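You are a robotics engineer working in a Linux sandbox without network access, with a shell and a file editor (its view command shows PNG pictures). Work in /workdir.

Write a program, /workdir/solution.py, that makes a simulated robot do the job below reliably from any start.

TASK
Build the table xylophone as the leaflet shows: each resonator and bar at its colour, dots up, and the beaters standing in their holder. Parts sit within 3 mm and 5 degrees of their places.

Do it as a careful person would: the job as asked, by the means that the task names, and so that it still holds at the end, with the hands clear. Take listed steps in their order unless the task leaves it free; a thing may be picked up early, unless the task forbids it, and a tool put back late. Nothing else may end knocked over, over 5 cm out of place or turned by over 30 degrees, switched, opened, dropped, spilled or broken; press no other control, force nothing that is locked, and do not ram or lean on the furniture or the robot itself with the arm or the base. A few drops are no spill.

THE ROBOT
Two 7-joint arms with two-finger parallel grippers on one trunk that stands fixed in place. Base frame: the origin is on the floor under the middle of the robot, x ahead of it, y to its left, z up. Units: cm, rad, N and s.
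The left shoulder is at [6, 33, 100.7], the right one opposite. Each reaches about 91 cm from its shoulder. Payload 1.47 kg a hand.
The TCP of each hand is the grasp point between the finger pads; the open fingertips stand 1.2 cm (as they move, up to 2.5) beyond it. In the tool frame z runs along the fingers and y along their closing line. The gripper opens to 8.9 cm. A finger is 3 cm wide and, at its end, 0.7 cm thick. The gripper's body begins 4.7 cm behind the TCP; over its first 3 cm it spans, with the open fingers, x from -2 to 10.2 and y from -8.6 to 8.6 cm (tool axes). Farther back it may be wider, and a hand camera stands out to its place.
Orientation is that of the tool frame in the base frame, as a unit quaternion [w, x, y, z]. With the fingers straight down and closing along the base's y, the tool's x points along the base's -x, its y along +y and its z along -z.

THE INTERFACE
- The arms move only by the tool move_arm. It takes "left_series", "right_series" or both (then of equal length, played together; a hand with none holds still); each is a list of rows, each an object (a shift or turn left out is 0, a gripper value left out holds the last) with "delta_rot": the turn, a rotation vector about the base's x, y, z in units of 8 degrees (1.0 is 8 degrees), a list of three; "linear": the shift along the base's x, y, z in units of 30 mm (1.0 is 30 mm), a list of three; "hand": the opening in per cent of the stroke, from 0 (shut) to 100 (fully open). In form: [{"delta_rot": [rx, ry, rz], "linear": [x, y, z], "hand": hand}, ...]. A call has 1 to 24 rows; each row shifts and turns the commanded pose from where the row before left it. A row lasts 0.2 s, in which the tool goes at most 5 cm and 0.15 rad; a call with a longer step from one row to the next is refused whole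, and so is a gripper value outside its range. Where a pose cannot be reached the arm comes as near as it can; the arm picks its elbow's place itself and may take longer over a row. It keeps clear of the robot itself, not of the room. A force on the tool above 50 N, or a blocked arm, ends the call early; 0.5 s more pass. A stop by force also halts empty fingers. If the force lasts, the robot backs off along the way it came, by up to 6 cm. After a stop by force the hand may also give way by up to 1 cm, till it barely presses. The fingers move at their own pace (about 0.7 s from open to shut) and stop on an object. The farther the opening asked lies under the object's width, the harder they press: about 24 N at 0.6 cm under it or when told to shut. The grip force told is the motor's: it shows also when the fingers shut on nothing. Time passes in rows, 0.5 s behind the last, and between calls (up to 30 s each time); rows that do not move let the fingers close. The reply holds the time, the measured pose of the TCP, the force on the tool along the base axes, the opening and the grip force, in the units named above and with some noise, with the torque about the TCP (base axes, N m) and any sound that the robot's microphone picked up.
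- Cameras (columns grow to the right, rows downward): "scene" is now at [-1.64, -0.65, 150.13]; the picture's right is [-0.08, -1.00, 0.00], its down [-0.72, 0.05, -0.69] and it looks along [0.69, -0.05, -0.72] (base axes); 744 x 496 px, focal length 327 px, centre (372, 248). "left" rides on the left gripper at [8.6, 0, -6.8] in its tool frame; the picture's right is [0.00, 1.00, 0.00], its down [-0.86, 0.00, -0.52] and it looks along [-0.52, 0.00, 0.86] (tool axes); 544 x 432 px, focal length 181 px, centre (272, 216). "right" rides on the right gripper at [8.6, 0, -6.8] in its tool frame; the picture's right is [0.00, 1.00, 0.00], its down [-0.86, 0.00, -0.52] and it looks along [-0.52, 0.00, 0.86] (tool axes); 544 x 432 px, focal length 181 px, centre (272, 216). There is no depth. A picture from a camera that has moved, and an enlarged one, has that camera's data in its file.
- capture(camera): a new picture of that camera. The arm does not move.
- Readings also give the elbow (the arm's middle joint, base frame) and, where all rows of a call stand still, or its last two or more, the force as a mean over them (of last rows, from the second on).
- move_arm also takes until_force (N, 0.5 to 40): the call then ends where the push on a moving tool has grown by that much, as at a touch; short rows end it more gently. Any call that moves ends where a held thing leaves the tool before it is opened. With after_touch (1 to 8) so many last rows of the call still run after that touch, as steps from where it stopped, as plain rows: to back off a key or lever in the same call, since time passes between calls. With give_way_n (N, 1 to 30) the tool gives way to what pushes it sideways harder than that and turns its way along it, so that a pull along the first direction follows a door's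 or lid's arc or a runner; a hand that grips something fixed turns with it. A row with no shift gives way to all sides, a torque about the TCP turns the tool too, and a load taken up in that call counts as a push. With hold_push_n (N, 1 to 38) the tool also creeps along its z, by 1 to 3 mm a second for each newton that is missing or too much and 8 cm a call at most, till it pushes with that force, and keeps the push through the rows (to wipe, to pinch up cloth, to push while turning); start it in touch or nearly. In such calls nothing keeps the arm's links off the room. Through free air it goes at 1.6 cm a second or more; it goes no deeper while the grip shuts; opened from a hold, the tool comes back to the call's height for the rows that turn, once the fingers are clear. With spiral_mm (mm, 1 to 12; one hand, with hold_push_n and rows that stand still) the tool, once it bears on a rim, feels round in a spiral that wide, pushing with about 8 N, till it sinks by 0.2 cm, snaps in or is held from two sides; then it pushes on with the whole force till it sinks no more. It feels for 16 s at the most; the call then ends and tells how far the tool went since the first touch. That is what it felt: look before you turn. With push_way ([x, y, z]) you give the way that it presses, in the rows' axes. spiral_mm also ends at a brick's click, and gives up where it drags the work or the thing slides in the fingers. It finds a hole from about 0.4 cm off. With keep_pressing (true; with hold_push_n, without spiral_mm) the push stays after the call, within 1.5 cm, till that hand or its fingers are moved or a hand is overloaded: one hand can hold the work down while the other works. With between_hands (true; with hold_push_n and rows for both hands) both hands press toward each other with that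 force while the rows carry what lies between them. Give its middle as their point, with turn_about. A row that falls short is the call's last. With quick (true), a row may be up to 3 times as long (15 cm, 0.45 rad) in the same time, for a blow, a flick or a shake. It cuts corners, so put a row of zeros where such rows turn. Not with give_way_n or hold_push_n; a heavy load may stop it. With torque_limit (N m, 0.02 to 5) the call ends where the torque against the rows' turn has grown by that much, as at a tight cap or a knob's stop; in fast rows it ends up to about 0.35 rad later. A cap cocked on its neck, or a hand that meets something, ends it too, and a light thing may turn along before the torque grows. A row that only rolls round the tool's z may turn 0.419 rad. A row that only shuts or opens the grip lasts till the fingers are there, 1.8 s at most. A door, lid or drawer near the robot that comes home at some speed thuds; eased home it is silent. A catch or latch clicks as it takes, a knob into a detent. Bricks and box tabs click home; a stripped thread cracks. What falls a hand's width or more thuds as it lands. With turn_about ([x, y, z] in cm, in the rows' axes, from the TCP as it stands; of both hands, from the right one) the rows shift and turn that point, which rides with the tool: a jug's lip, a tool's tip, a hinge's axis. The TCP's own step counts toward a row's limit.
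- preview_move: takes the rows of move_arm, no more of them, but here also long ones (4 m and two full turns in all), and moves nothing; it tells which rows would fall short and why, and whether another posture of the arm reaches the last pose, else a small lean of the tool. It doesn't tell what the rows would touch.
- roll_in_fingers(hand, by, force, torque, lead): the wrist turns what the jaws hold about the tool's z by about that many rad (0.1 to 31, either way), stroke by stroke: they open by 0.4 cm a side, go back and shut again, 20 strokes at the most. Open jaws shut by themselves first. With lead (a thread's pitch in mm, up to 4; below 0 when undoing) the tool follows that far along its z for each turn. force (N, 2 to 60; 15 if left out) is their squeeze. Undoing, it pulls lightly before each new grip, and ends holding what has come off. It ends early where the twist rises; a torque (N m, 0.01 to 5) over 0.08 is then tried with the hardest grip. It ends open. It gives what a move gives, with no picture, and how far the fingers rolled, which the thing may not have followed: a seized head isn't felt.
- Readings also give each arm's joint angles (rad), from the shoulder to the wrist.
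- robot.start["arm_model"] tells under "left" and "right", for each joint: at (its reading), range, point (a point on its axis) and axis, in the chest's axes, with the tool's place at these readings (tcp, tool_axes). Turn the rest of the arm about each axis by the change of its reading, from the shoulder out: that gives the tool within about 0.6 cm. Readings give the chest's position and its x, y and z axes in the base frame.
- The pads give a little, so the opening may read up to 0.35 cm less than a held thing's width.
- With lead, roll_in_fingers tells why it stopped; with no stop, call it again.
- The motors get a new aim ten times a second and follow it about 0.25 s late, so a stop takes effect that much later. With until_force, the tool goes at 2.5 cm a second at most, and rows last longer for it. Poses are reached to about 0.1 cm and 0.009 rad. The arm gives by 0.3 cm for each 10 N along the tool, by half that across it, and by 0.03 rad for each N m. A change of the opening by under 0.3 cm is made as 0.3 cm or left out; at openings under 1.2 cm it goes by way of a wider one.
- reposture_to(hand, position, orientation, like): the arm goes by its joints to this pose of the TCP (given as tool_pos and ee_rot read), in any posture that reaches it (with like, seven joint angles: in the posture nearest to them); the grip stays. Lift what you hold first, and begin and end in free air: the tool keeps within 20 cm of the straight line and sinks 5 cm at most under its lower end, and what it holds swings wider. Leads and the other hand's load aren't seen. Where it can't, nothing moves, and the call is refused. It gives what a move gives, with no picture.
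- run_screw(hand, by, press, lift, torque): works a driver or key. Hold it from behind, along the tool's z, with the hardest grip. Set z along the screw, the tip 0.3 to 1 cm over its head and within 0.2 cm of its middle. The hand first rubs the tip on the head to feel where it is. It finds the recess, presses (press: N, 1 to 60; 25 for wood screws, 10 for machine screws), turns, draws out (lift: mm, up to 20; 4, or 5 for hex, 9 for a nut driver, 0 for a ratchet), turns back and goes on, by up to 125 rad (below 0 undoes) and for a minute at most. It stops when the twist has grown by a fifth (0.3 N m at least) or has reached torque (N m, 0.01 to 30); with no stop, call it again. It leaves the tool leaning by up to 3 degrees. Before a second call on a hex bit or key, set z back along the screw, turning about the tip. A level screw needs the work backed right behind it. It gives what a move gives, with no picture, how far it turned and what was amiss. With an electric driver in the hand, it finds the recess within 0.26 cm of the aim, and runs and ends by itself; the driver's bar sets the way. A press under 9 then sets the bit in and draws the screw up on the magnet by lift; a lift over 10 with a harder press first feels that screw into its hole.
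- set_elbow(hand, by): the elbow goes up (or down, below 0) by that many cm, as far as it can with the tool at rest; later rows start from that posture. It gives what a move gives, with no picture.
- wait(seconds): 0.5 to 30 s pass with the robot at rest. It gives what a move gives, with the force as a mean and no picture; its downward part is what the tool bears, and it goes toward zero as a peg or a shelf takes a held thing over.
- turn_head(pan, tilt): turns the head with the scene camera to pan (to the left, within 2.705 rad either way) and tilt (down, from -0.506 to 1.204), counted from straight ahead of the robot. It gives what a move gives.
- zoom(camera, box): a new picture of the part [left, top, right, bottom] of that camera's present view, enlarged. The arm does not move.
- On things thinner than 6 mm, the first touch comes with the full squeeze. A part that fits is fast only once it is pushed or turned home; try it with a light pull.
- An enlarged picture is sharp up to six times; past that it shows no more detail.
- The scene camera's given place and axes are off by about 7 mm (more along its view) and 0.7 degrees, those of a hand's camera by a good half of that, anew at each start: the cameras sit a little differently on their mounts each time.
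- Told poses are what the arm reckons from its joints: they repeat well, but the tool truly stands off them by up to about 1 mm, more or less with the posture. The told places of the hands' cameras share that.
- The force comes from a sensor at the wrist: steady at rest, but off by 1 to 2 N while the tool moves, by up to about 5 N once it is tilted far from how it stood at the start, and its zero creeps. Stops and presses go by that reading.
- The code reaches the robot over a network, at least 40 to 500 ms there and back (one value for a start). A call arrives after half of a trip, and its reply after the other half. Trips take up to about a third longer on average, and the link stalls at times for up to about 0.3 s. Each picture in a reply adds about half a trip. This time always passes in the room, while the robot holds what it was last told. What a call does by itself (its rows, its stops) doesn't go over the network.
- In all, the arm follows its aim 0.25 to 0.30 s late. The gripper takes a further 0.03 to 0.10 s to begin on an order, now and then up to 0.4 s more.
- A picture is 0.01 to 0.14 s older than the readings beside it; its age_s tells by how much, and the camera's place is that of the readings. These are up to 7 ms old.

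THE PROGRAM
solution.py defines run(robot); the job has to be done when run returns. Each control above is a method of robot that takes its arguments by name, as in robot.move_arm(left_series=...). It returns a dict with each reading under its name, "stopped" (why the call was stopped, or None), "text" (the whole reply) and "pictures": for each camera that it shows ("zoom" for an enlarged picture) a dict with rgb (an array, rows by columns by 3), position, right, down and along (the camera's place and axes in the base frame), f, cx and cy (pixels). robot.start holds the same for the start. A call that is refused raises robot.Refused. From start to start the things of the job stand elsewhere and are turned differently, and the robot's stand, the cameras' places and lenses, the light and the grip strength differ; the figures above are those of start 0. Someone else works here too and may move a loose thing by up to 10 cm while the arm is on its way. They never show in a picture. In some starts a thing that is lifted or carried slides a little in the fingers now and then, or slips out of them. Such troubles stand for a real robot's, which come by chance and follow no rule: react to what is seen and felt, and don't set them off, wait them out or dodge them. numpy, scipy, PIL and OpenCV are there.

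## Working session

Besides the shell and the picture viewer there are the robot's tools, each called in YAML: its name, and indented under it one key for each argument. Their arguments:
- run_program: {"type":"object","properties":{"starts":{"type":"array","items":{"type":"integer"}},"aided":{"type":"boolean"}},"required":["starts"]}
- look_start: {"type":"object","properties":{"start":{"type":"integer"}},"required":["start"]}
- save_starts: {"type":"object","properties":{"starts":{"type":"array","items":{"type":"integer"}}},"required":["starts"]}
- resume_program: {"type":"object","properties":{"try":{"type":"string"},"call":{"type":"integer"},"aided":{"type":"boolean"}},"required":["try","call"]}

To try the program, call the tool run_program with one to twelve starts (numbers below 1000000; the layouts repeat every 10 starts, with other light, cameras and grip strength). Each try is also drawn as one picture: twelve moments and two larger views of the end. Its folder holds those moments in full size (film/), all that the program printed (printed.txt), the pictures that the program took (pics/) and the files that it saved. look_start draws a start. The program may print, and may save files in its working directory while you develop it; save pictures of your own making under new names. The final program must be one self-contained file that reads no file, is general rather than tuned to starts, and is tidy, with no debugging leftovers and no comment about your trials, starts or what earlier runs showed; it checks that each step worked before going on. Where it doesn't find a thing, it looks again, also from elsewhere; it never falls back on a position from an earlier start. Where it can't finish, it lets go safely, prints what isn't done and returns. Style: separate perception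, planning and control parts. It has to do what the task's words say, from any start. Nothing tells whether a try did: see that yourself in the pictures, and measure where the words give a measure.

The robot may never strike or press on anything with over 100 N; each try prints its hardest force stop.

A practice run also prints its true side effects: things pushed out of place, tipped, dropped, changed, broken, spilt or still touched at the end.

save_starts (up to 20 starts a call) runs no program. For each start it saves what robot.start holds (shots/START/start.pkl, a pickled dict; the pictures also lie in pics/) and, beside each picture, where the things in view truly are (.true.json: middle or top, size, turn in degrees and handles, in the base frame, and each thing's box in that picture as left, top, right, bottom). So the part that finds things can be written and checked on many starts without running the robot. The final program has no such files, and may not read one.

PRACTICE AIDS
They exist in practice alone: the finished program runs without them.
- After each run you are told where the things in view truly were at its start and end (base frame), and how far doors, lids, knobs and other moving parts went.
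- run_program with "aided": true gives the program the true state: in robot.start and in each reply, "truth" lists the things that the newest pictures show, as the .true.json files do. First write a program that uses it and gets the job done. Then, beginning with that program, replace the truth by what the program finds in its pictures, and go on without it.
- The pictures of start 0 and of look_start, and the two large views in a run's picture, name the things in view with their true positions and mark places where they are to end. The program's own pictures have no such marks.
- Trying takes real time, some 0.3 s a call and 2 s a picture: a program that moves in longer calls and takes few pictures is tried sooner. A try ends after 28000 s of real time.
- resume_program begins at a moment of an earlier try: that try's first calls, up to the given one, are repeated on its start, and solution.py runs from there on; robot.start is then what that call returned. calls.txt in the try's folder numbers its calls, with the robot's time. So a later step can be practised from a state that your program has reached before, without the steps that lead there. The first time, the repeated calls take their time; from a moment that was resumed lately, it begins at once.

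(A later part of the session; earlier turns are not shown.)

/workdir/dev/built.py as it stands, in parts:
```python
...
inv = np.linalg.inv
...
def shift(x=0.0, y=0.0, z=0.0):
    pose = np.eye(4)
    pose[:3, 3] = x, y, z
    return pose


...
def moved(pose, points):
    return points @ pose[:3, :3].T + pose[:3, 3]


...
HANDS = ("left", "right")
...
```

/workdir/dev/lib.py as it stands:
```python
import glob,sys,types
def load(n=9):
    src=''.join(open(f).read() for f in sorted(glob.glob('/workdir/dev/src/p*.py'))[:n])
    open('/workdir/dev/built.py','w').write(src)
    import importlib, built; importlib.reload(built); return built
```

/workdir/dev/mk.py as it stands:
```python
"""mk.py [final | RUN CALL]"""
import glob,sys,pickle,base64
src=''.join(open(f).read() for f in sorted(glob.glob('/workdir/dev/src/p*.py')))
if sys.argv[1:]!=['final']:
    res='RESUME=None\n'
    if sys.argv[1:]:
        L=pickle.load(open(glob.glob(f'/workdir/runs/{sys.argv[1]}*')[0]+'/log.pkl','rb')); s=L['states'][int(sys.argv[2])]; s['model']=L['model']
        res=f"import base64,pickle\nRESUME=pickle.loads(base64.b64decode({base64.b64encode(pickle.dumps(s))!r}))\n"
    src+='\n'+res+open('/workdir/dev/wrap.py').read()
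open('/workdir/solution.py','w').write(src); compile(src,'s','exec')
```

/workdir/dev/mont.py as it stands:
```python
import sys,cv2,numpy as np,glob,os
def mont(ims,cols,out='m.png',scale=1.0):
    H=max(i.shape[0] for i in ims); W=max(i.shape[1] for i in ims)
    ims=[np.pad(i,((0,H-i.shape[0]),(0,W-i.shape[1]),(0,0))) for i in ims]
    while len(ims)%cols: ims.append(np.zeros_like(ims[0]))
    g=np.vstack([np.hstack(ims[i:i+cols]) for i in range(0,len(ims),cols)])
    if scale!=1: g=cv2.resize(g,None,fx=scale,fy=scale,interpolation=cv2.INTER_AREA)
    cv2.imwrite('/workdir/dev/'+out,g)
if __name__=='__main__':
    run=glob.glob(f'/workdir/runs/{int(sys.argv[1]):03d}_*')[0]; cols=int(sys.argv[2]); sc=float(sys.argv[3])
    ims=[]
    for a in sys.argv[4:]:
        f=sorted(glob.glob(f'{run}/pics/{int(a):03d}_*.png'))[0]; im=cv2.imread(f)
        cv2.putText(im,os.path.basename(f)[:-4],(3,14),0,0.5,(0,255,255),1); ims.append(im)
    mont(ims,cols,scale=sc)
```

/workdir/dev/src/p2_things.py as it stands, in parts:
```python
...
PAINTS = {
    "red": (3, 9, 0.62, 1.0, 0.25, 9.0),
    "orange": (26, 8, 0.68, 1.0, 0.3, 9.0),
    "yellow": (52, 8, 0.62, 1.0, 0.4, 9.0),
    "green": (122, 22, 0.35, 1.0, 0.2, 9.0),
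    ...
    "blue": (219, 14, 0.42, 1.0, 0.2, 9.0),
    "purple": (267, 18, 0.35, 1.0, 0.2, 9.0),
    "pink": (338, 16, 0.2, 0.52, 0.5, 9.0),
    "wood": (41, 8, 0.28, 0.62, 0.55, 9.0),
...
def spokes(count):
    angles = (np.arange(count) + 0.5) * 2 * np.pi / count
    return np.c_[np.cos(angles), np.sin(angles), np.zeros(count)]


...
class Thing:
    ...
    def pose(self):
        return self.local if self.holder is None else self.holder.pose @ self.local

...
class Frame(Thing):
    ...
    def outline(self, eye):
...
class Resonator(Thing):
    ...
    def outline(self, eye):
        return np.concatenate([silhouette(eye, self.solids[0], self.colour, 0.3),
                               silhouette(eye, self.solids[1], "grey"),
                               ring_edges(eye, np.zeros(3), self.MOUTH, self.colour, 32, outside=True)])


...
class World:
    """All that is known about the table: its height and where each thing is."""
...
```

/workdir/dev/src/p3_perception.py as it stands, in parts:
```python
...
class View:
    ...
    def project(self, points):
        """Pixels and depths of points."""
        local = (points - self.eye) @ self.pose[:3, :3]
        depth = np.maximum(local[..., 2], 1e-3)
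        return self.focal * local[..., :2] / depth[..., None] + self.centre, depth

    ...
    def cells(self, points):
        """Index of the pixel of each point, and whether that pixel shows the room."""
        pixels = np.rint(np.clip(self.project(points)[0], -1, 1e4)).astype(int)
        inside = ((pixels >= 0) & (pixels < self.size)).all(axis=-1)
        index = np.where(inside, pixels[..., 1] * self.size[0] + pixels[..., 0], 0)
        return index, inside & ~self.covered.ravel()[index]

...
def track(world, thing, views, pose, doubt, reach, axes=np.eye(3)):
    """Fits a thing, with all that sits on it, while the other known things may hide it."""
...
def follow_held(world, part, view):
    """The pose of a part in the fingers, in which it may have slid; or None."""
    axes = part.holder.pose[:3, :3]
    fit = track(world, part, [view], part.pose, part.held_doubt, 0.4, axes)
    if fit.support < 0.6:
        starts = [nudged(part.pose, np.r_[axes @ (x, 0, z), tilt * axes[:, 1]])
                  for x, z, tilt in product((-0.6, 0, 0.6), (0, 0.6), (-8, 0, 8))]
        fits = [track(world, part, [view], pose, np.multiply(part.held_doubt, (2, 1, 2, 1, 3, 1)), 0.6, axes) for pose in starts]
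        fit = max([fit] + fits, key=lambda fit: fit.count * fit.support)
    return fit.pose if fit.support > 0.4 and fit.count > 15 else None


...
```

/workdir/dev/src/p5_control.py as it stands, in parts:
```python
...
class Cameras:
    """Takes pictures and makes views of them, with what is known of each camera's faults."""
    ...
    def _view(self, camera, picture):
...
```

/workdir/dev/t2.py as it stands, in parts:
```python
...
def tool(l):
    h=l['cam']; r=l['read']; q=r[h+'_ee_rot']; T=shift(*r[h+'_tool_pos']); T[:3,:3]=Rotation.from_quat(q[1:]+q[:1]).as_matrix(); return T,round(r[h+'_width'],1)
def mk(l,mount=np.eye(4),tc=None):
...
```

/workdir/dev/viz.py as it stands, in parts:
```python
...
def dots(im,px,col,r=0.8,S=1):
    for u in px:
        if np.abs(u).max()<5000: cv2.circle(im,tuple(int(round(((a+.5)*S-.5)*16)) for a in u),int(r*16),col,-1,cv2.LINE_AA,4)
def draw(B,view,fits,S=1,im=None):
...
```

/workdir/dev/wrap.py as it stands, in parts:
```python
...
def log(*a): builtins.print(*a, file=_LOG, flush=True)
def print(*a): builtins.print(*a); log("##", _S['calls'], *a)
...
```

```bash
cd /workdir/runs/011_start0; head -62 out.txt | cut -c1-190; echo ...; grep -n "==" out.txt | cut -c1-150; tail -62 out.txt | cut -c1-170 | head -40
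```

```text
   1 t3 repo l n0 [ 37.98  56.01 108.03] az0.1 p45.2 r-0.1 w8.87 F[0.2, 1.0, 0.6]   
   2 t6 repo r n0 [ 37.95 -56.   107.99] az-0.1 p45.2 r-0.0 w8.87 F[0.3, -0.8, -0.1]   
   4 look scene
   5 look scene
   6 t13 repo l n0 [ 59.96  15.76 107.52] az-35.3 p40.1 r0.2 w8.87 F[0.2, 0.1, 0.1]   
   7 t15 move l n6 [73.09 15.8  99.8 ] az-34.3 p39.8 r-0.4 w8.87 F[0.3, 0.6, 0.3]   
   8 look left
   9 t18 move l n10 [74.1   4.86 97.95] az-19.8 p45.0 r29.8 w8.87 F[0.3, 0.7, 0.2]   
  10 look left
  11 t22 move l n10 [ 59.99   4.92 106.06] az-19.9 p45.0 r29.7 w8.87 F[0.3, 0.8, 0.4]   
  12 t25 repo l n0 [ 38.02  55.96 108.02] az0.2 p44.9 r-0.3 w8.87 F[0.2, 1.1, 0.7]   
  13 t29 repo r n0 [ 60.01 -11.77 106.13] az34.9 p40.1 r0.2 w8.87 F[-0.2, -1.0, 0.2]   
  14 t31 move r n6 [ 72.95 -11.72  98.46] az35.3 p39.9 r-0.3 w8.87 F[-0.2, -1.1, 0.3]   
  15 look right
  16 t34 move r n10 [73.98 -0.77 96.49] az20.3 p44.9 r-30.1 w8.87 F[0.1, -1.0, 0.1]   
  17 look right
  18 t37 move r n10 [ 59.94  -0.78 106.04] az20.3 p44.9 r-30.1 w8.87 F[0.0, -0.9, 0.1]   
  19 t40 repo r n0 [ 38.01 -55.96 108.  ] az0.1 p44.9 r0.0 w8.87 F[0.6, -0.8, -0.2]   
  21 look scene
  22 look scene
  24 look scene
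  25 look scene
  26 look scene
  27 look scene
== 27 cpu13 red resonator left c0.3/0.0  pick [ 57.89 -32.04  83.73] az-41.2 p50.0 r-0.0 o5.0 place [81.48 17.18 86.47] az-21.3 p50.0 r0.0
  28 t58 repo l n0 [ 57.83 -32.11 106.  ] az-40.9 p49.8 r-0.2 w8.87 F[0.0, 0.6, 0.4]   
  29 t60 move l n7 [ 57.95 -31.96  92.75] az-41.6 p50.1 r0.1 w4.99 F[0.1, 0.3, 0.1]   
  30 look left
       follow_loose red resonator [ 0.36 -0.08 -0.01 -0.    0.    0.  ] s1.00 n73
       follow_loose yellow resonator [ 0.43 -0.13 -0.    0.   -0.   -0.  ] s0.27 n22
  31 t63 move l n6 [ 58.26 -32.08  86.25] az-41.5 p50.1 r-0.0 w4.99 F[-0.1, 0.5, 0.3]   
  32 look left
       follow_loose red resonator [-0.   -0.01 -0.   -0.   -0.   -0.  ] s0.99 n72
  33 t64 move l n2 [ 58.27 -32.07  86.27] az-41.7 p50.1 r0.1 w4.99 F[0.0, 0.5, 0.2]   
  34 t66 move l n8 [ 58.25 -32.09  83.72] az-41.6 p50.1 r0.1 w4.99 F[0.1, 0.7, 0.0] G  
  35 t68 move l n1 [ 58.26 -32.08  83.75] az-41.6 p50.1 r0.1 w3.47 F[0.2, 0.8, 0.3]   
  36 t69 move l n3 [ 58.26 -32.06  85.74] az-41.5 p50.1 r-0.0 w3.47 F[0.3, 0.8, -0.4]   
  37 t74 move l n23 [81.47 17.29 94.53] az-22.1 p50.2 r0.4 w3.47 F[0.0, 0.9, -0.4]   
  38 look left
       follow_held red resonator [-0.01 -0.   -0.02 -0.   -0.01  0.  ] s1.00 n68
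       follow_frame frame [ 0.1   0.04  0.01  0.11 -0.08  0.34] s0.99 n297
  39 t76 move l n2 [81.49 17.31 93.71] az-22.1 p50.2 r0.4 w3.47 F[0.3, 0.6, 0.2]   
  40 look left
       follow_held red resonator [-0.01  0.    0.03 -0.   -0.01  0.  ] s1.00 n66
       follow_frame frame [ 0.01  0.01 -0.    0.11 -0.06 -0.01] s0.99 n293
  41 t77 move l n2 [81.49 17.32 93.72] az-22.1 p50.2 r0.4 w3.47 F[0.3, 0.5, 0.2]   
  42 t83 move l n24 [81.5  17.32 89.1 ] az-22.6 p50.4 r0.3 w3.47 F[0.3, 0.5, 0.0] G  
  43 t86 move l n14 [81.51 17.36 86.65] az-22.3 p50.3 r0.2 w3.47 F[0.4, 0.6, 0.1] G  
  44 look left
       follow_held red resonator [ 0.   -0.04 -0.03  0.    0.   -0.  ] s0.90 n62
  45 t88 move l n1 [81.51 17.34 86.67] az-22.4 p50.4 r0.3 w4.99 F[0.4, 0.7, 0.3]   
  46 t90 move l n5 [81.44 17.37 91.64] az-22.4 p50.2 r0.3 w4.99 F[-0.2, 0.8, 0.3]   
  47 look left
       follow_frame frame [ 0.01 -0.02  0.    0.12 -0.08  0.01] s0.99 n317
       seated_pose red resonator [ 0.02  0.07 -0.01  0.   -0.    0.  ] s0.97 n71
== 47 cpu14 orange resonator left c0.5/0.0  pick [54.98 32.5  82.82] az-7.2 p50.0 r0.0 o5.0 place [81.43 13.01 86.79] az-20.9 p50.0 r-0.1
  48 t93 move l n12 [ 60.06  17.48 106.2 ] az-22.9 p50.4 r0.7 w4.99 F[0.7, 1.2, -0.2]   
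  49 t97 repo l n0 [ 54.97  32.52 106.03] az-7.0 p50.2 r-0.2 w4.99 F[0.1, 1.0, 0.2]   
  50 t99 move l n8 [54.95 32.49 91.77] az-7.4 p49.8 r0.2 w4.99 F[0.3, 1.0, 0.2]   
  51 look left
       follow_loose orange resonator [ 0.   -0.11 -0.02  0.    0.   -0.  ] s1.00 n73
  52 t102 move l n6 [54.94 32.41 85.31] az-7.4 p49.8 r0.2 w4.99 F[0.1, 1.0, 0.3]   
...
25:== 27 cpu13 red resonator left c0.3/0.0  pick [ 57.89 -32.04  83.73] az-41.2 p50.0 r-0.0 o5.0 place [81.48 17.18 86.47] az-21.3 p50.0 r0.0
56:== 47 cpu14 orange resonator left c0.5/0.0  pick [54.98 32.5  82.82] az-7.2 p50.0 r0.0 o5.0 place [81.43 13.01 86.79] az-20.9 p50.0 r-0.1
88:== 69 cpu15 yellow resonator right c0.7/0.2  pick [ 55.23 -43.44  81.88] az-5.0 p58.0 r-0.0 o5.0 place [81.25  7.8  86.35] az39.0 p58.1 r-0.0
124:== 95 cpu15 green resonator left c0.5/0.0  pick [69.29 52.34 81.62] az4.4 p50.0 r0.0 o5.0 place [81.14  4.69 86.81] az-21.4 p49.9 r-0.0
155:== 116 cpu16 teal resonator left c0.4/0.0  pick [ 59.56 -23.43  80.92] az-43.5 p50.0 r0.0 o5.0 place [81.33  0.66 86.52] az-40.9 p50.0 r-0.1
186:== 137 cpu17 blue resonator left c0.6/0.0  pick [59.87 40.22 80.31] az0.6 p50.0 r0.0 o5.0 place [81.12 -3.76 87.41] az-21.0 p50.0 r-0.0
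220:== 161 cpu17 purple resonator right c0.4/0.0  pick [ 52.75 -32.85  79.84] az6.2 p50.0 r-0.0 o5.0 place [81.17 -8.78 86.56] az39.0 p50.0 r-0.0
252:== 183 cpu18 pink resonator right c0.3/0.0  pick [55.66 25.52 79.52] az42.0 p50.0 r-0.0 o5.0 place [ 80.96 -12.95  86.5 ] az38.7 p49.9 r-0.1
       follow_held pink resonator [ 0.41  0.32  0.25 -0.08  0.09  0.  ] s0.60 n41
       follow_held pink resonator [ 0.39  0.32  0.35 -0.91  1.1  -0.  ] s0.60 n46
       follow_held pink resonator [ 0.2   0.15 -0.16 -0.23  0.26 -0.  ] s0.42 n32
       follow_held pink resonator [ 0.13  0.07  0.62 -0.14  0.17  0.  ] s0.60 n41
       follow_held pink resonator [ 0.12  0.1   0.84 -0.87  1.05 -0.  ] s0.61 n47
       follow_held pink resonator [-0.09 -0.13  0.14 -0.21  0.22 -0.  ] s0.44 n34
       follow_held pink resonator [ 0.04  0.01 -0.07 -0.08  0.09  0.  ] s0.56 n38
       follow_held pink resonator [-0.01 -0.04 -0.12 -0.68  0.8  -0.  ] s0.55 n41
       follow_held pink resonator [-0.18 -0.2  -0.58 -0.3   0.33 -0.  ] s0.45 n35
       follow_held pink resonator [-0.22 -0.21  0.44 -0.07  0.08  0.  ] s0.57 n39
       follow_held pink resonator [-0.24 -0.21  0.52 -0.93  1.12 -0.  ] s0.60 n46
       follow_held pink resonator [-0.45 -0.43 -0.16 -0.31  0.35 -0.  ] s0.49 n37
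       follow_held pink resonator [-0.33 -0.29 -0.36 -0.04  0.04  0.  ] s0.59 n41
       follow_held pink resonator [-0.35 -0.3  -0.3  -0.93  1.12 -0.  ] s0.58 n45
       follow_held pink resonator [-0.52 -0.49 -0.76 -0.37  0.43 -0.  ] s0.44 n34
       follow_held pink resonator [ 0.24  0.19 -0.23  0.01 -0.01  0.  ] s0.09 n6
       follow_held pink resonator [ 0.31  0.27 -0.87  0.03 -0.03  0.  ] s0.08 n6
       follow_held pink resonator [ 0.32  0.35 -0.38  0.11 -0.13  0.  ] s0.06 n5
       follow_frame frame [ 0.01 -0.01  0.03 -0.    0.05 -0.01] s0.86 n747
 204 t349 move r n2 [ 81.35 -12.84  89.65] az40.8 p36.5 r-0.4 w3.47 F[-0.5, -1.2, 0.0]   
 205 t350 move r n2 [ 81.41 -12.77  89.56] az40.8 p36.5 r-0.4 w3.47 F[-0.5, -1.1, -0.2]   
 206 t352 move r n16 [ 81.42 -12.71  89.05] az40.7 p36.5 r-0.4 w3.47 F[-0.4, -1.0, 0.8] G stopped in row 7 (right hand): the force on the tool changed by as much as was a
 207 look right
       follow_held pink resonator [-0.    0.    0.   -0.08  0.12  0.  ] s0.70 n53
 208 t354 move r n2 [ 81.4  -12.76  89.91] az40.8 p36.5 r-0.4 w3.47 F[-0.6, -1.2, -0.3]   
 209 look right
       follow_held pink resonator [-0.02 -0.01  0.02 -0.08  0.12  0.  ] s0.66 n50
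       follow_frame frame [-0.    0.   -0.   -0.02  0.05  0.  ] s0.87 n755
 210 t355 move r n2 [ 81.35 -12.79  89.58] az40.4 p36.9 r-0.2 w3.47 F[-0.3, -1.4, -0.1]   
 211 t357 move r n16 [ 81.38 -12.73  89.08] az40.0 p37.2 r0.1 w3.47 F[-0.1, -0.8, 0.9] G stopped in row 6 (right hand): the force on the tool changed by as much as was as
 212 look right
       follow_held pink resonator [ 0.02 -0.01  0.02 -0.08  0.11 -0.  ] s0.63 n48
 213 t358 move r n2 [ 81.37 -12.84  89.81] az40.0 p37.2 r0.1 w3.47 F[-0.3, -1.2, 0.0]   
 214 look right
       follow_held pink resonator [ 0.04  0.03  0.   -0.08  0.11 -0.  ] s0.66 n51
       follow_frame frame [ 0.01  0.01  0.03 -0.01  0.07  0.02] s0.88 n766
 215 t360 move r n2 [ 81.32 -12.85  89.57] az40.3 p36.8 r-0.3 w3.47 F[-0.3, -1.0, -0.1]   
 216 t361 move r n2 [ 81.32 -12.86  89.54] az40.3 p36.8 r-0.3 w3.47 F[-0.4, -1.0, -0.1]   
 217 t362 move r n2 [ 81.46 -12.72  89.55] az40.3 p36.8 r-0.3 w3.47 F[-0.5, -1.1, -0.1]   
 218 t363 move r n2 [ 81.34 -12.71  89.54] az40.3 p36.8 r-0.3 w3.47 F[-0.3, -1.0, -0.1]   
```

```bash
cd /workdir/dev; cat > rp.py <<'E'
import lib; B=lib.load(); from built import *
import pickle,glob,sys,time,viz
from mont import mont
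np.set_printoptions(precision=2,suppress=True,linewidth=200)
class FA:
    def __init__(s,read,hand):
        s.hand=hand; s.pose=shift(*read[hand+'_tool_pos']); s.pose[:3,:3]=Rotation.from_quat(np.roll(read[hand+'_ee_rot'],-1)).as_matrix(); s.width=read[hand+'_width']
_c={}
def runlog(run):
    d=glob.glob(f'/workdir/runs/{run}*')[0]
    if d not in _c: _c[d]=pickle.load(open(d+'/log.pkl','rb'))
    return d,_c[d]
def mkworld(s):
    w=World(); arms={h:FA(s['read'],h) for h in HANDS}; w.table_height=s['h']
    for t,(l,h) in zip([w.frame]+w.parts,s['things']): t.local=l; t.holder=None if h is None else w.frame if h=='frame' else arms[h]
    w.seated.update({w.parts[i]:x for i,x in s['seated'].items()}); return w,arms
def picfile(d,L,call):
    f=glob.glob(f'{d}/pics/{call:03d}_*.png')
    return f[0]
def moment(run,call):
    d,L=runlog(run); s=next(l for l in L['looks'] if l['call']==call); w,arms=mkworld(s)
    pic=dict(s['pic'],rgb=cv2.imread(picfile(d,L,call))[:,:,::-1])
    C=Cameras(None,arms,w); C.mounts=s['mounts']; C.tints=dict(s['tints']); v=C._view(s['cam'],pic); v.rgb=pic['rgb']; v.cam=s['cam']
    return w,arms,v
def named(w,n): return next(t for t in [w.frame]+w.parts if t.name.startswith(n))
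def overlay(v,things=(),fits=(),S=2,crop=None):
    im=cv2.resize(v.rgb[:,:,::-1],None,fx=S,fy=S,interpolation=cv2.INTER_CUBIC)
    for t,p in things:
        viz.dots(im,v.project(moved(p,t.outline(moved(inv(p),v.eye))['point']))[0],(255,255,0),0.7,S)
    viz.draw(B,v,fits,S,im)
    return im if crop is None else im[int(crop[1]*S):int(crop[3]*S),int(crop[0]*S):int(crop[2]*S)]
if __name__=='__main__':
    # rp.py RUN COLS SCALE crop|- calls...
    crop=None if sys.argv[4]=='-' else list(map(int,sys.argv[4].split(','))); ims=[]
    for c in sys.argv[5:]:
        w,a,v=moment(sys.argv[1],int(c)); im=overlay(v,[(t,t.pose) for t in w.parts if t.local is not None and t.holder in a.values()],S=float(sys.argv[3]),crop=crop).copy()
        cv2.putText(im,c,(3,14),0,0.5,(0,255,255),1); ims.append(im)
    mont(ims,int(sys.argv[2]))
E
sed -n 252,275p ../runs/011_start0/out.txt | cut -c1-150; grep -n "look right" ../runs/011_start0/out.txt | tail -22 | tr '\n' ' '
```

```text
== 183 cpu18 pink resonator right c0.3/0.0  pick [55.66 25.52 79.52] az42.0 p50.0 r-0.0 o5.0 place [ 80.96 -12.95  86.5 ] az38.7 p49.9 r-0.1
 184 t320 move r n12 [ 59.96  -8.79 105.83] az39.1 p49.9 r-0.0 w4.99 F[-0.5, -1.4, 0.0]   
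 185 t322 repo r n0 [ 55.72  25.47 106.  ] az41.8 p49.9 r-0.1 w4.99 F[-0.6, -1.1, 0.0]   
 186 t325 move r n8 [55.58 25.54 88.51] az42.3 p49.9 r-0.2 w4.99 F[-0.9, -1.5, 0.3]   
 187 look right
       follow_loose pink resonator [-0.13  0.09 -0.01 -0.    0.    0.  ] s0.99 n72
 188 t327 move r n6 [55.45 25.67 82.03] az42.3 p50.0 r-0.1 w4.99 F[-0.7, -1.3, 0.1]   
 189 look right
       follow_loose pink resonator [ 0.05 -0.03  0.03  0.    0.   -0.  ] s1.00 n73
 190 t329 move r n2 [55.45 25.67 82.04] az42.3 p49.9 r-0.2 w4.99 F[-0.7, -1.3, 0.0]   
 191 t330 move r n2 [55.59 25.58 82.  ] az42.3 p50.0 r-0.1 w4.99 F[-0.7, -1.3, 0.0]   
 192 t332 move r n8 [55.61 25.54 79.64] az42.3 p50.0 r-0.1 w4.99 F[-0.6, -1.3, 0.1] G  
 193 t333 move r n1 [55.61 25.54 79.64] az42.3 p49.9 r-0.2 w3.47 F[-0.7, -1.3, 0.2]   
 194 t334 move r n3 [55.63 25.55 81.64] az42.3 p50.0 r-0.1 w3.47 F[-0.7, -1.5, -0.1]   
 195 t339 move r n21 [ 80.87 -12.88  90.34] az39.1 p49.8 r-0.0 w3.47 F[-0.6, -1.4, -0.3]   
 196 look right
       follow_held pink resonator [-0.04  0.01  0.1   0.02 -0.02  0.  ] s0.54 n37
       follow_held pink resonator [ 0.28  0.28  0.54  1.   -1.22  0.  ] s0.48 n37
       follow_held pink resonator [ 0.26  0.25  0.55  0.14 -0.17  0.  ] s0.53 n36
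       follow_held pink resonator [ 0.24  0.24  0.57 -0.01  0.01  0.  ] s0.49 n34
       follow_held pink resonator [-0.07 -0.    0.86  0.76 -0.93  0.  ] s0.47 n36
       follow_held pink resonator [-0.09 -0.03  0.92  0.15 -0.19  0.  ] s0.53 n36
       follow_held pink resonator [-0.12 -0.05  0.94 -0.03  0.04  0.  ] s0.50 n34
       follow_held pink resonator [-0.03  0.03  0.16  1.1  -1.35  0.  ] s0.52 n40
109:  86 look right 117:  92 look right 121:  95 look right 225: 166 look right 228: 168 look right 235: 174 look right 239: 176 look right 245: 180 look right 249: 183 look right 256: 187 look right 259: 189 look right 267: 196 look right 289: 198 look right 312: 201 look right 315: 203 look right 339: 207 look right 342: 209 look right 347: 212 look right 350: 214 look right 359: 221 look right 362: 223 look right 372: 231 look right 
```

```bash
cd /workdir/dev; python3 rp.py 011 2 1.2 - 189 196 174 231
```

```text
Traceback (most recent call last):
  File "/workdir/dev/rp.py", line 36, in <module>
    w,a,v=moment(sys.argv[1],int(c)); im=overlay(v,[(t,t.pose) for t in w.parts if t.local is not None and t.holder in a.values()],S=float(sys.argv[3]),crop=crop).copy()
          ~~~~~~^^^^^^^^^^^^^^^^^^^^
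  File "/workdir/dev/rp.py", line 22, in moment
    pic=dict(s['pic'],rgb=cv2.imread(picfile(d,L,call))[:,:,::-1])
                                     ~~~~~~~^^^^^^^^^^
  File "/workdir/dev/rp.py", line 19, in picfile
    return f[0]
           ~^^^
IndexError: list index out of range
```

View /workdir/dev/m.png

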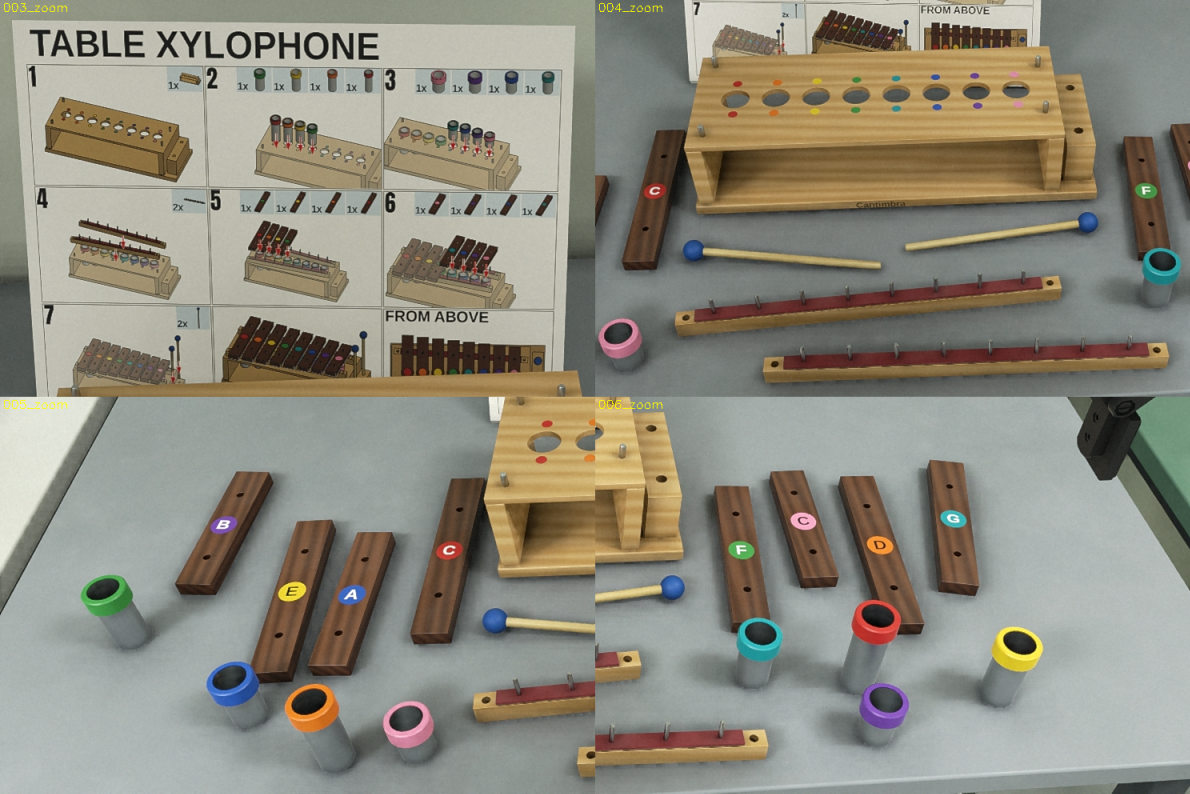

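```bash
cd /workdir/runs/011_start0; ls pics | grep png | tr '\n' ' '; du -sh .; df -h /workdir | tail -1; tail -3 calls.txt
```

```text
000_left.png 000_right.png 000_scene.png 005_scene.png 006_zoom.png 010_left.png 013_left.png 020_right.png 022_right.png 027_scene.png 028_zoom.png 030_scene.png 031_zoom.png 032_zoom.png 033_zoom.png 037_left.png 039_left.png 047_left.png 049_left.png 054_left.png 058_left.png 064_left.png 066_left.png 074_left.png 076_left.png 082_left.png 085_left.png 092_right.png 094_right.png 102_right.png 106_right.png 113_right.png 116_right.png 122_left.png 124_left.png 132_left.png 134_left.png 137_left.png 141_left.png 145_left.png 147_left.png 154_left.png 156_left.png 161_left.png 164_left.png 169_left.png 171_left.png 178_left.png 180_left.png 188_left.png 191_left.png 197_right.png 199_right.png 206_right.png 208_right.png 212_right.png 215_right.png 220_right.png 222_right.png 230_right.png 232_right.png 235_right.png 237_right.png 241_right.png 243_right.png 246_right.png 249_right.png 256_right.png 258_right.png 267_right.png 32M	.
/dev/vda        252G  1.9G   80G   3% /
230 377.4 s move_arm
231 377.6 s capture
232 378.8 s move_arm
```

```bash
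cd /workdir/dev; python3 - <<'E'
s=open('rp.py').read()
s=s.replace('''    f=glob.glob(f'{d}/pics/{call:03d}_*.png')
    return f[0]''','''    f=sorted(glob.glob(f'{d}/pics/*.png'),key=lambda p:int(p.split('/')[-1].split('_')[0]))
    i=[l['call'] for l in L['looks']].index(call); p=f[i-len(L['looks'])]
    import json; j=json.load(open(p[:-3]+'json')); assert np.allclose(j['position'],L['looks'][i]['pic']['position'],atol=.02),(len(f),len(L['looks']))
    return p''')
open('rp.py','w').write(s)
E
python3 rp.py 011 2 1.2 - 189 196 174 231
```

```text
(no output)
```

View /workdir/dev/m.png

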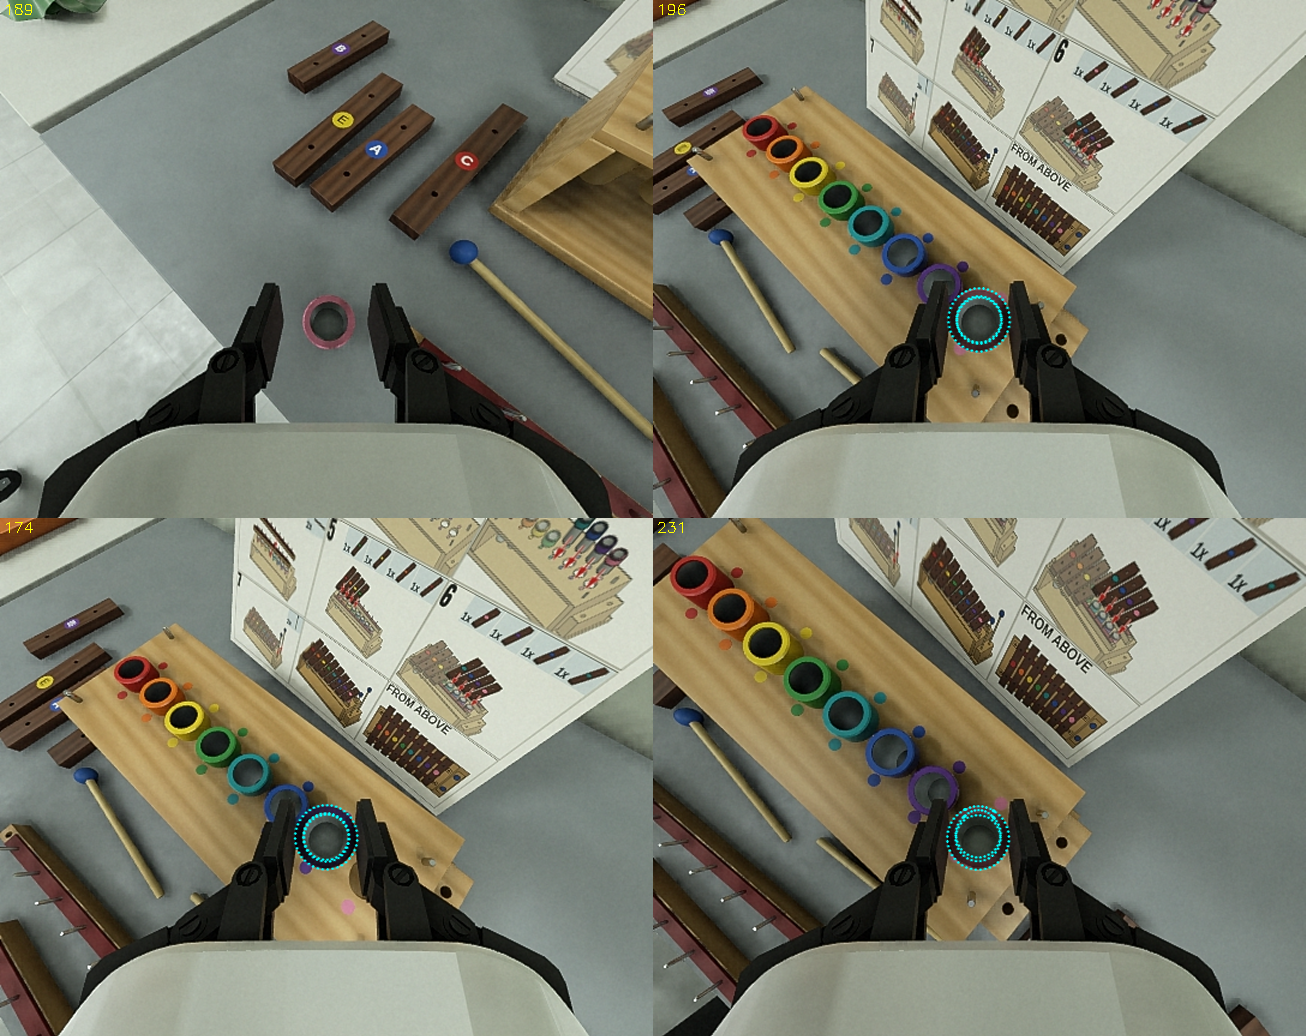

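```bash
cd /workdir/dev; cat > t14.py <<'E'
from rp import *
d,L=runlog('011'); ims=[]
for c in (38,44,86,174,196,207):
    w,a,v=moment('011',c); t=next(t for t in w.parts if t.holder in a.values())
    idx,ok=v.cells(moved(t.pose,1.5*spokes(8))); hsv=cv2.cvtColor(v.image.reshape(-1,3)[idx][None],cv2.COLOR_RGB2HSV)[0]; print(c,t.name,hsv.T.round(2).tolist().__repr__()[:0],*[np.round(x,2) for x in hsv.T])
    im=overlay(v,S=4,crop=(220,215,325,320)); ims.append(np.clip(im*1.8,0,255).astype(np.uint8))
mont(ims,3)
E
python3 t14.py
```

```text
38 red resonator  [4.53 3.31 2.41 2.61 5.06 3.19 7.04 6.12] [0.78 0.78 0.83 0.85 0.83 0.77 0.85 0.82] [0.97 0.95 0.66 0.5  0.4  0.31 0.18 0.56]
44 red resonator  [2.17 1.9  1.69 2.68 4.21 3.54 2.39 4.63] [0.75 0.78 0.83 0.84 0.83 0.78 0.85 0.79] [1.03 0.95 0.66 0.53 0.43 0.32 0.18 0.6 ]
86 yellow resonator  [46.63 44.49 45.5  47.28 46.44 46.18 45.02 44.51] [0.86 0.83 0.81 0.85 0.84 0.9  0.92 0.87] [0.57 0.29 0.57 1.17 1.15 0.69 0.31 0.48]
174 purple resonator  [269.37 265.77 273.07 267.79 270.35 266.06 266.16 268.59] [0.53 0.63 0.46 0.46 0.44 0.53 0.58 0.56] [0.36 0.1  0.18 0.27 0.22 0.11 0.51 0.52]
196 pink resonator  [353.32 356.9  353.6  351.22 350.31 353.28 359.28 351.44] [0.46 0.49 0.5  0.45 0.47 0.51 0.5  0.46] [0.48 0.29 0.35 0.89 0.83 0.4  0.31 0.53]
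207 pink resonator  [353.23 355.59   2.19 354.14 352.31 351.69 357.11 352.03] [0.47 0.5  0.49 0.47 0.48 0.49 0.52 0.48] [0.63 0.31 0.36 0.81 0.82 0.43 0.35 0.61]
```

View /workdir/dev/m.png

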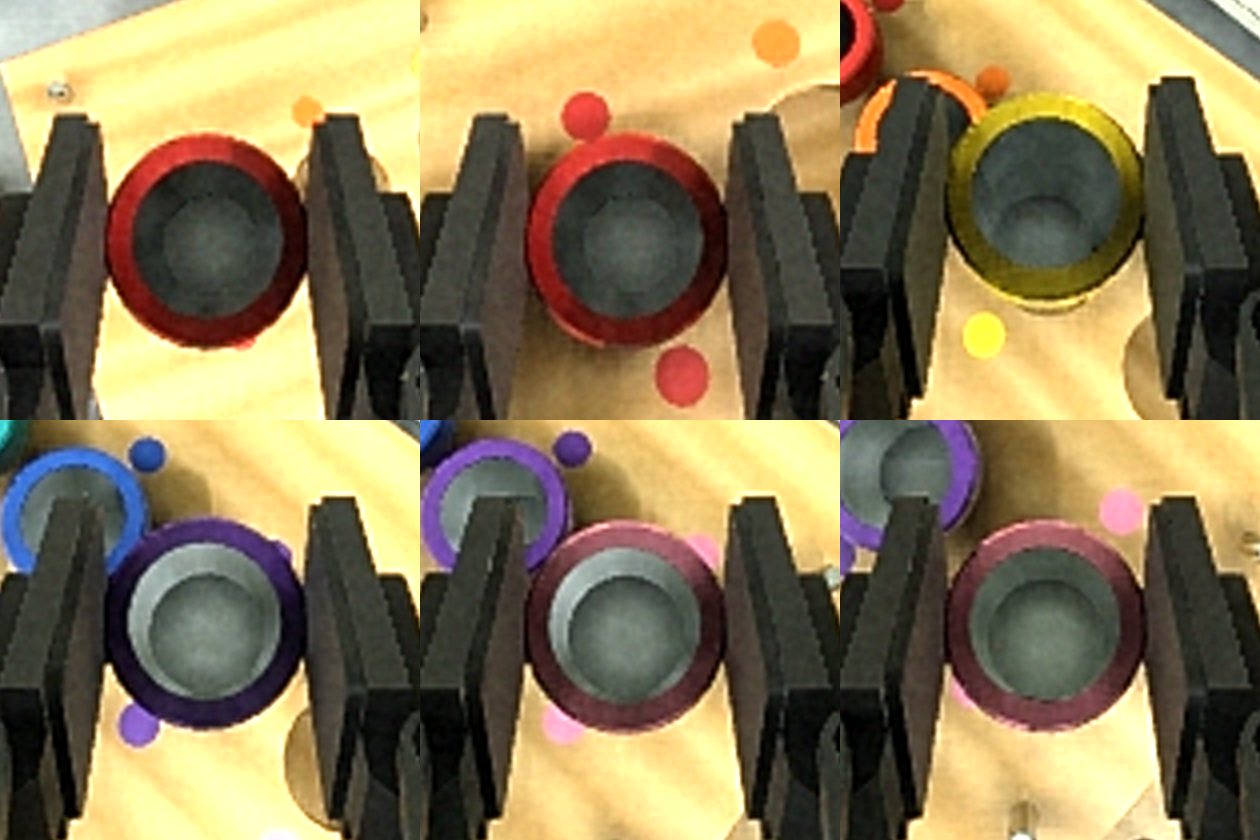

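```bash
cd /workdir/dev; python3 - <<'E'
s=open('src/p2_things.py').read()
s=s.replace('"pink": (338, 16, 0.2, 0.52, 0.5, 9.0)','"pink": (343, 20, 0.2, 0.54, 0.28, 9.0)').replace('"purple": (267, 18, 0.35, 1.0, 0.2, 9.0)','"purple": (267, 18, 0.35, 1.0, 0.14, 9.0)')
s=s.replace('"yellow": (52, 8, 0.62, 1.0, 0.4, 9.0)','"yellow": (51, 9, 0.66, 1.0, 0.3, 9.0)').replace('"red": (3, 9, 0.62, 1.0, 0.25, 9.0)','"red": (3, 9, 0.62, 1.0, 0.2, 9.0)')
open('src/p2_things.py','w').write(s)
s=open('src/p3_perception.py').read()
s=s.replace("for x, z, tilt in product((-0.6, 0, 0.6), (0, 0.6), (-8, 0, 8))]","for x, z, tilt in product((-0.6, 0, 0.6), (0, 0.6), np.array([-4, 0, 4]) * part.held_doubt[4])]")
s=s.replace('''        fit = max([fit] + fits, key=lambda fit: fit.count * fit.support)
''','''        best = max(fits, key=lambda other: other.count * other.support)
        fit = best if best.support > fit.support + 0.15 else fit
''')
open('src/p3_perception.py','w').write(s)
E
python3 mk.py 011 183; sed -n 181,185p ../runs/011_start0/calls.txt
```

```text
181 314.0 s move_arm
182 315.7 s move_arm
183 315.9 s capture
184 319.6 s move_arm
185 322.4 s reposture_to
```

resume_program:
  try: "011_start0"
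  call: 183

```text
start 0: the program ran to its end; ended at 428 s after 70 calls; force stops 0; side effects: xylo rail2 is still touched; picture: runs/012_start0/film.png
truly, at the start (base frame, cm): xylophone frame middle [81.9, 0.4, 79.4], turned -91.0 degrees; pin rail middle [53.0, -5.2, 76.0], turned -92.0 degrees; pin rail middle [60.4, 3.5, 76.0], turned -87.0 degrees; red resonator middle [58.8, -32.7, 78.1], turned 87.0 degrees; red dot bar middle [77.4, 26.3, 74.7], turned -92.0 degrees; orange resonator middle [55.8, 32.3, 77.6], turned 85.0 degrees; orange dot bar middle [73.3, -38.4, 74.7], turned -93.0 degrees; yellow resonator middle [56.7, -43.7, 77.2], turned 75.0 degrees; yellow dot bar middle [73.2, 39.3, 74.7], turned -90.0 degrees; green resonator middle [69.9, 52.3, 77.1], turned 105.0 degrees; green dot bar middle [73.6, -25.8, 74.7], turned -95.0 degrees; teal resonator middle [60.0, -24.1, 76.7], turned 120.0 degrees; teal dot bar middle [76.2, -46.1, 74.7], turned -104.0 degrees; blue resonator middle [60.6, 40.2, 76.4], turned 91.0 degrees; blue dot bar middle [72.4, 34.0, 74.7], turned -94.0 degrees; purple resonator middle [53.6, -32.7, 76.2], turned 93.0 degrees
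truly, at the end (base frame, cm): xylophone frame middle [81.9, 0.4, 79.4], turned -91.0 degrees; pin rail middle [86.9, 2.1, 85.5], turned -94.0 degrees; pin rail middle [86.3, 2.2, 88.1], turned -94.0 degrees; red resonator middle [82.2, 17.0, 80.7], turned 107.0 degrees; red dot bar middle [77.4, 26.3, 74.7], turned -92.0 degrees; orange resonator middle [82.2, 12.7, 81.2], turned 73.0 degrees; orange dot bar middle [73.3, -38.4, 74.7], turned -93.0 degrees; yellow resonator middle [82.0, 8.6, 81.6], turned 117.0 degrees; yellow dot bar middle [73.2, 39.3, 74.7], turned -90.0 degrees; green resonator middle [82.0, 4.3, 81.7], turned 84.0 degrees; green dot bar middle [73.6, -25.8, 74.7], turned -95.0 degrees; teal resonator middle [81.9, 0.2, 82.1], turned 123.0 degrees; teal dot bar middle [76.2, -46.1, 74.7], turned -104.0 degrees; blue resonator middle [81.8, -4.1, 82.4], turned 69.0 degrees; blue dot bar middle [72.4, 34.0, 74.7], turned -94.0 degrees; purple resonator middle [81.7, -8.2, 82.6], turned 128.0 degrees
pin rail 2: the pin rail 2 isn't in its seat
pin rail 2: things aren't where they were
pin rail 1: the pin rail 1 isn't in the fingers as it was
Stopped: the pin rail 1 isn't in the fingers as it was
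Not in place: pin rail 1, pin rail 2, red bar, orange bar, yellow bar, green bar, teal bar, blue bar, purple bar, pink bar, beater 1, beater 2
```

```bash
cd /workdir/runs/012_start0; sed -n '/== .*pin rail/,$p' out.txt | cut -c1-150 | head -48
```

```text
== 205 cpu2 pin rail 2 left c0.7/0.0  pick [52.16 -5.04 78.7 ] az-1.8 p57.9 r-0.0 o6.2 place [85.98  2.21 88.24] az-4.4 p57.9 r0.0
 206 t350 move r n12 [ 59.99 -13.01 106.04] az38.4 p50.5 r0.3 w4.99 F[-0.4, -1.5, -0.1]   
 207 t354 repo r n0 [ 38.   -55.96 108.  ] az-0.1 p45.0 r-0.0 w4.99 F[0.2, -1.0, -0.4]   
 208 t357 repo l n0 [ 52.17  -5.1  106.02] az-1.8 p58.1 r-0.1 w3.91 F[0.0, 2.2, 0.4]   
 209 t360 move l n9 [52.16 -4.97 87.65] az-1.9 p57.8 r0.0 w6.2 F[-0.3, 1.9, 0.2]   
 210 look left
       follow_loose pin rail 2 [ 0.14 -0.06  0.05 -0.03 -0.04  0.37] s0.54 n164
 211 t362 move l n6 [52.33 -5.02 81.33] az-1.4 p57.8 r0.0 w6.2 F[-0.1, 2.4, 0.0]   
 212 look left
       follow_loose pin rail 2 [-0.02 -0.05  0.03  0.03 -0.03 -0.06] s0.57 n191
 213 t364 move l n2 [52.32 -5.11 81.33] az-1.4 p57.7 r0.0 w6.2 F[0.1, 2.1, 0.1]   
 214 t366 move l n8 [52.32 -5.07 78.75] az-1.2 p57.7 r-0.1 w6.2 F[0.1, 2.0, 0.3] G  
 215 t367 move l n1 [52.31 -5.07 78.77] az-1.4 p57.6 r0.0 w4.59 F[-0.1, 2.1, 0.4]   
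 216 t368 move l n3 [52.29 -5.1  80.8 ] az-1.4 p57.6 r0.0 w4.59 F[0.0, 1.9, -0.7]   
 217 t373 move l n17 [85.92  2.38 90.82] az-4.4 p57.8 r0.1 w4.59 F[-0.2, 1.9, -1.0]   
 218 look left
       follow_held pin rail 2 [-0.04 -0.04 -0.02  0.17  0.38  0.14] s0.48 n153
       follow_held pin rail 2 [ 0.33 -0.09 -0.04 -0.28 -6.72  0.12] s0.42 n130
       follow_held pin rail 2 [ 0.36 -0.09  0.2  -0.36 -0.75  0.08] s0.45 n140
       follow_held pin rail 2 [ 0.07 -0.01 -0.16 -0.57 -8.08  0.03] s0.12 n34
       follow_held pin rail 2 [-0.45  0.01  0.26  0.36  2.83  0.09] s0.34 n94
       follow_held pin rail 2 [-0.12 -0.02  0.17  0.44  0.17  0.16] s0.36 n110
       follow_held pin rail 2 [-0.09  0.1   0.24  0.87  7.14  0.16] s0.38 n115
       follow_held pin rail 2 [-0.05 -0.02 -0.02 -0.44 -7.4   0.13] s0.45 n145
       follow_held pin rail 2 [-0.04 -0.03 -0.02  0.17  0.47  0.14] s0.47 n150
       follow_held pin rail 2 [-0.04 -0.03 -0.02  0.75  8.31  0.13] s0.46 n147
       follow_held pin rail 2 [ 0.46 -0.05 -0.23 -0.65 -5.1   0.45] s0.10 n30
       follow_held pin rail 2 [-0.45  0.05 -0.1   0.66 -0.63  0.24] s0.43 n131
       follow_held pin rail 2 [-0.54  0.01  0.3   0.75  8.38  0.15] s0.50 n161
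       follow_held pin rail 2 [-0.17 -0.05  0.32 -0.46  0.83 -0.66] s0.06 n18
       follow_held pin rail 2 [-0.36 -0.01 -0.53  0.17  0.44  0.14] s0.49 n153
       follow_held pin rail 2 [-0.36 -0.02 -0.53  0.76  8.24  0.13] s0.46 n145
       follow_held pin rail 2 [ 0.1   0.   -0.21 -0.21 -3.48  0.16] s0.12 n34
       follow_held pin rail 2 [ 0.14  0.   -0.13 -0.04  1.46  0.11] s0.12 n35
       follow_held pin rail 2 [-0.03 -0.02 -0.32 -0.1  -4.    0.05] s0.11 n36
       follow_frame frame [-0.01 -0.02  0.01  0.08 -0.08  0.41] s0.83 n330
 219 t375 move l n2 [85.98  2.37 89.88] az-3.9 p57.6 r0.2 w4.59 F[0.2, 2.1, -0.7]   
 220 look left
       follow_held pin rail 2 [ 0.01 -0.06  0.05  0.22  0.13 -0.12] s0.48 n150
       follow_held pin rail 2 [ 0.36 -0.12 -0.09 -0.19 -6.52 -0.02] s0.42 n127
       follow_held pin rail 2 [ 0.37 -0.11 -0.12  0.34  1.31 -0.  ] s0.39 n119
       follow_held pin rail 2 [ 0.05  0.01 -0.11 -0.29 -6.26 -0.12] s0.11 n31
       follow_held pin rail 2 [-0.26 -0.07  0.23  0.03 -2.52 -0.05] s0.42 n124
       follow_held pin rail 2 [-0.15 -0.13 -0.12  0.31  2.92 -0.07] s0.40 n117
       follow_held pin rail 2 [-0.1  -0.07  0.24  0.77  8.25 -0.03] s0.40 n123
       follow_held pin rail 2 [ 0.   -0.04  0.04 -0.35 -7.66 -0.12] s0.48 n150
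       follow_held pin rail 2 [ 0.01 -0.06  0.05  0.2   0.16 -0.13] s0.48 n150
       follow_held pin rail 2 [ 0.01 -0.06  0.05  0.72  7.96 -0.13] s0.48 n150
```

```bash
cd /workdir/dev; grep -v "follow_held" ../runs/012_start0/out.txt | sed -n '/^ 219/,$p' | cut -c1-170 | head -24; cat > t14.py <<'E'
from rp import *
ims=[]
for c in (212,218):
    w,a,v=moment('012',c); t=w.rails[1]
    f=track(w,t,[v],t.pose,t.held_doubt,0.4); print(f.support)
    ims.append(overlay(v,[],[f],S=2.4,crop=(0,170,544,380)))
mont(ims,1)
E
python3 t14.py
```

```text
 219 t375 move l n2 [85.98  2.37 89.88] az-3.9 p57.6 r0.2 w4.59 F[0.2, 2.1, -0.7]   
 220 look left
       follow_frame frame [ 0.02 -0.02  0.03  0.1  -0.06 -0.02] s0.77 n311
 221 t377 move l n2 [85.97  2.48 89.85] az-4.2 p58.2 r0.6 w4.59 F[-0.2, 2.3, -0.6]   
 222 t378 move l n2 [85.99  2.27 89.81] az-4.2 p58.2 r0.6 w4.59 F[-0.4, 1.9, -0.8]   
 223 t380 move l n2 [85.99  2.39 89.94] az-4.2 p58.2 r0.6 w4.59 F[-0.2, 1.9, -0.7]   
 224 t381 move l n2 [85.99  2.39 89.9 ] az-4.2 p58.2 r0.6 w4.59 F[-0.3, 2.0, -0.7]   
 225 t382 move l n2 [86.01  2.26 89.88] az-4.2 p58.2 r0.6 w4.59 F[-0.1, 1.9, -0.6]   
 226 t383 move l n2 [86.01  2.4  89.86] az-4.2 p58.2 r0.6 w4.59 F[0.0, 2.0, -0.7]   
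 227 t386 move l n10 [86.02  2.3  88.33] az-4.1 p58.2 r0.5 w4.59 F[-0.8, -0.6, 0.6] G  
 228 look left
 229 t388 move l n1 [86.02  2.39 88.3 ] az-4.1 p58.3 r0.5 w6.17 F[-0.1, 2.0, 0.0]   
 230 t389 move l n5 [86.01  2.41 93.21] az-4.1 p58.2 r0.5 w6.17 F[-0.6, 2.0, 0.3]   
 231 look left
       follow_frame frame [-0.01  0.03 -0.01 -0.03 -0.09 -0.04] s0.84 n314
       seated_pose pin rail 2 [ 0.08  0.02  0.05  0.03 -0.   -0.09] s0.48 n144
## 231 pin rail 2: the pin rail 2 isn't in its seat
== 231 cpu5 pin rail 2 left c0.7/0.0  pick [85.97  2.2  88.15] az-3.9 p58.0 r-0.1 o6.2 place [85.96  2.24 88.21] az-4.0 p58.1 r0.0
 232 t393 move l n13 [ 59.93   2.58 106.12] az-4.3 p58.2 r0.5 w6.2 F[-0.2, 2.0, 0.2]   
 233 t394 repo l n0 [ 59.97   2.25 106.  ] az-4.0 p58.1 r0.0 w6.17 F[-0.3, 1.8, 0.0]   
 234 t397 move l n11 [85.97  2.14 97.09] az-3.6 p58.0 r-0.4 w6.17 F[-0.5, 2.0, 0.1]   
 235 look left
       follow_loose pin rail 2 [ 0.08  0.03  0.03  0.05 -0.   -0.03] s0.48 n134
## 235 pin rail 2: things aren't where they were
0.5449101796407185
0.4651898734177215
```

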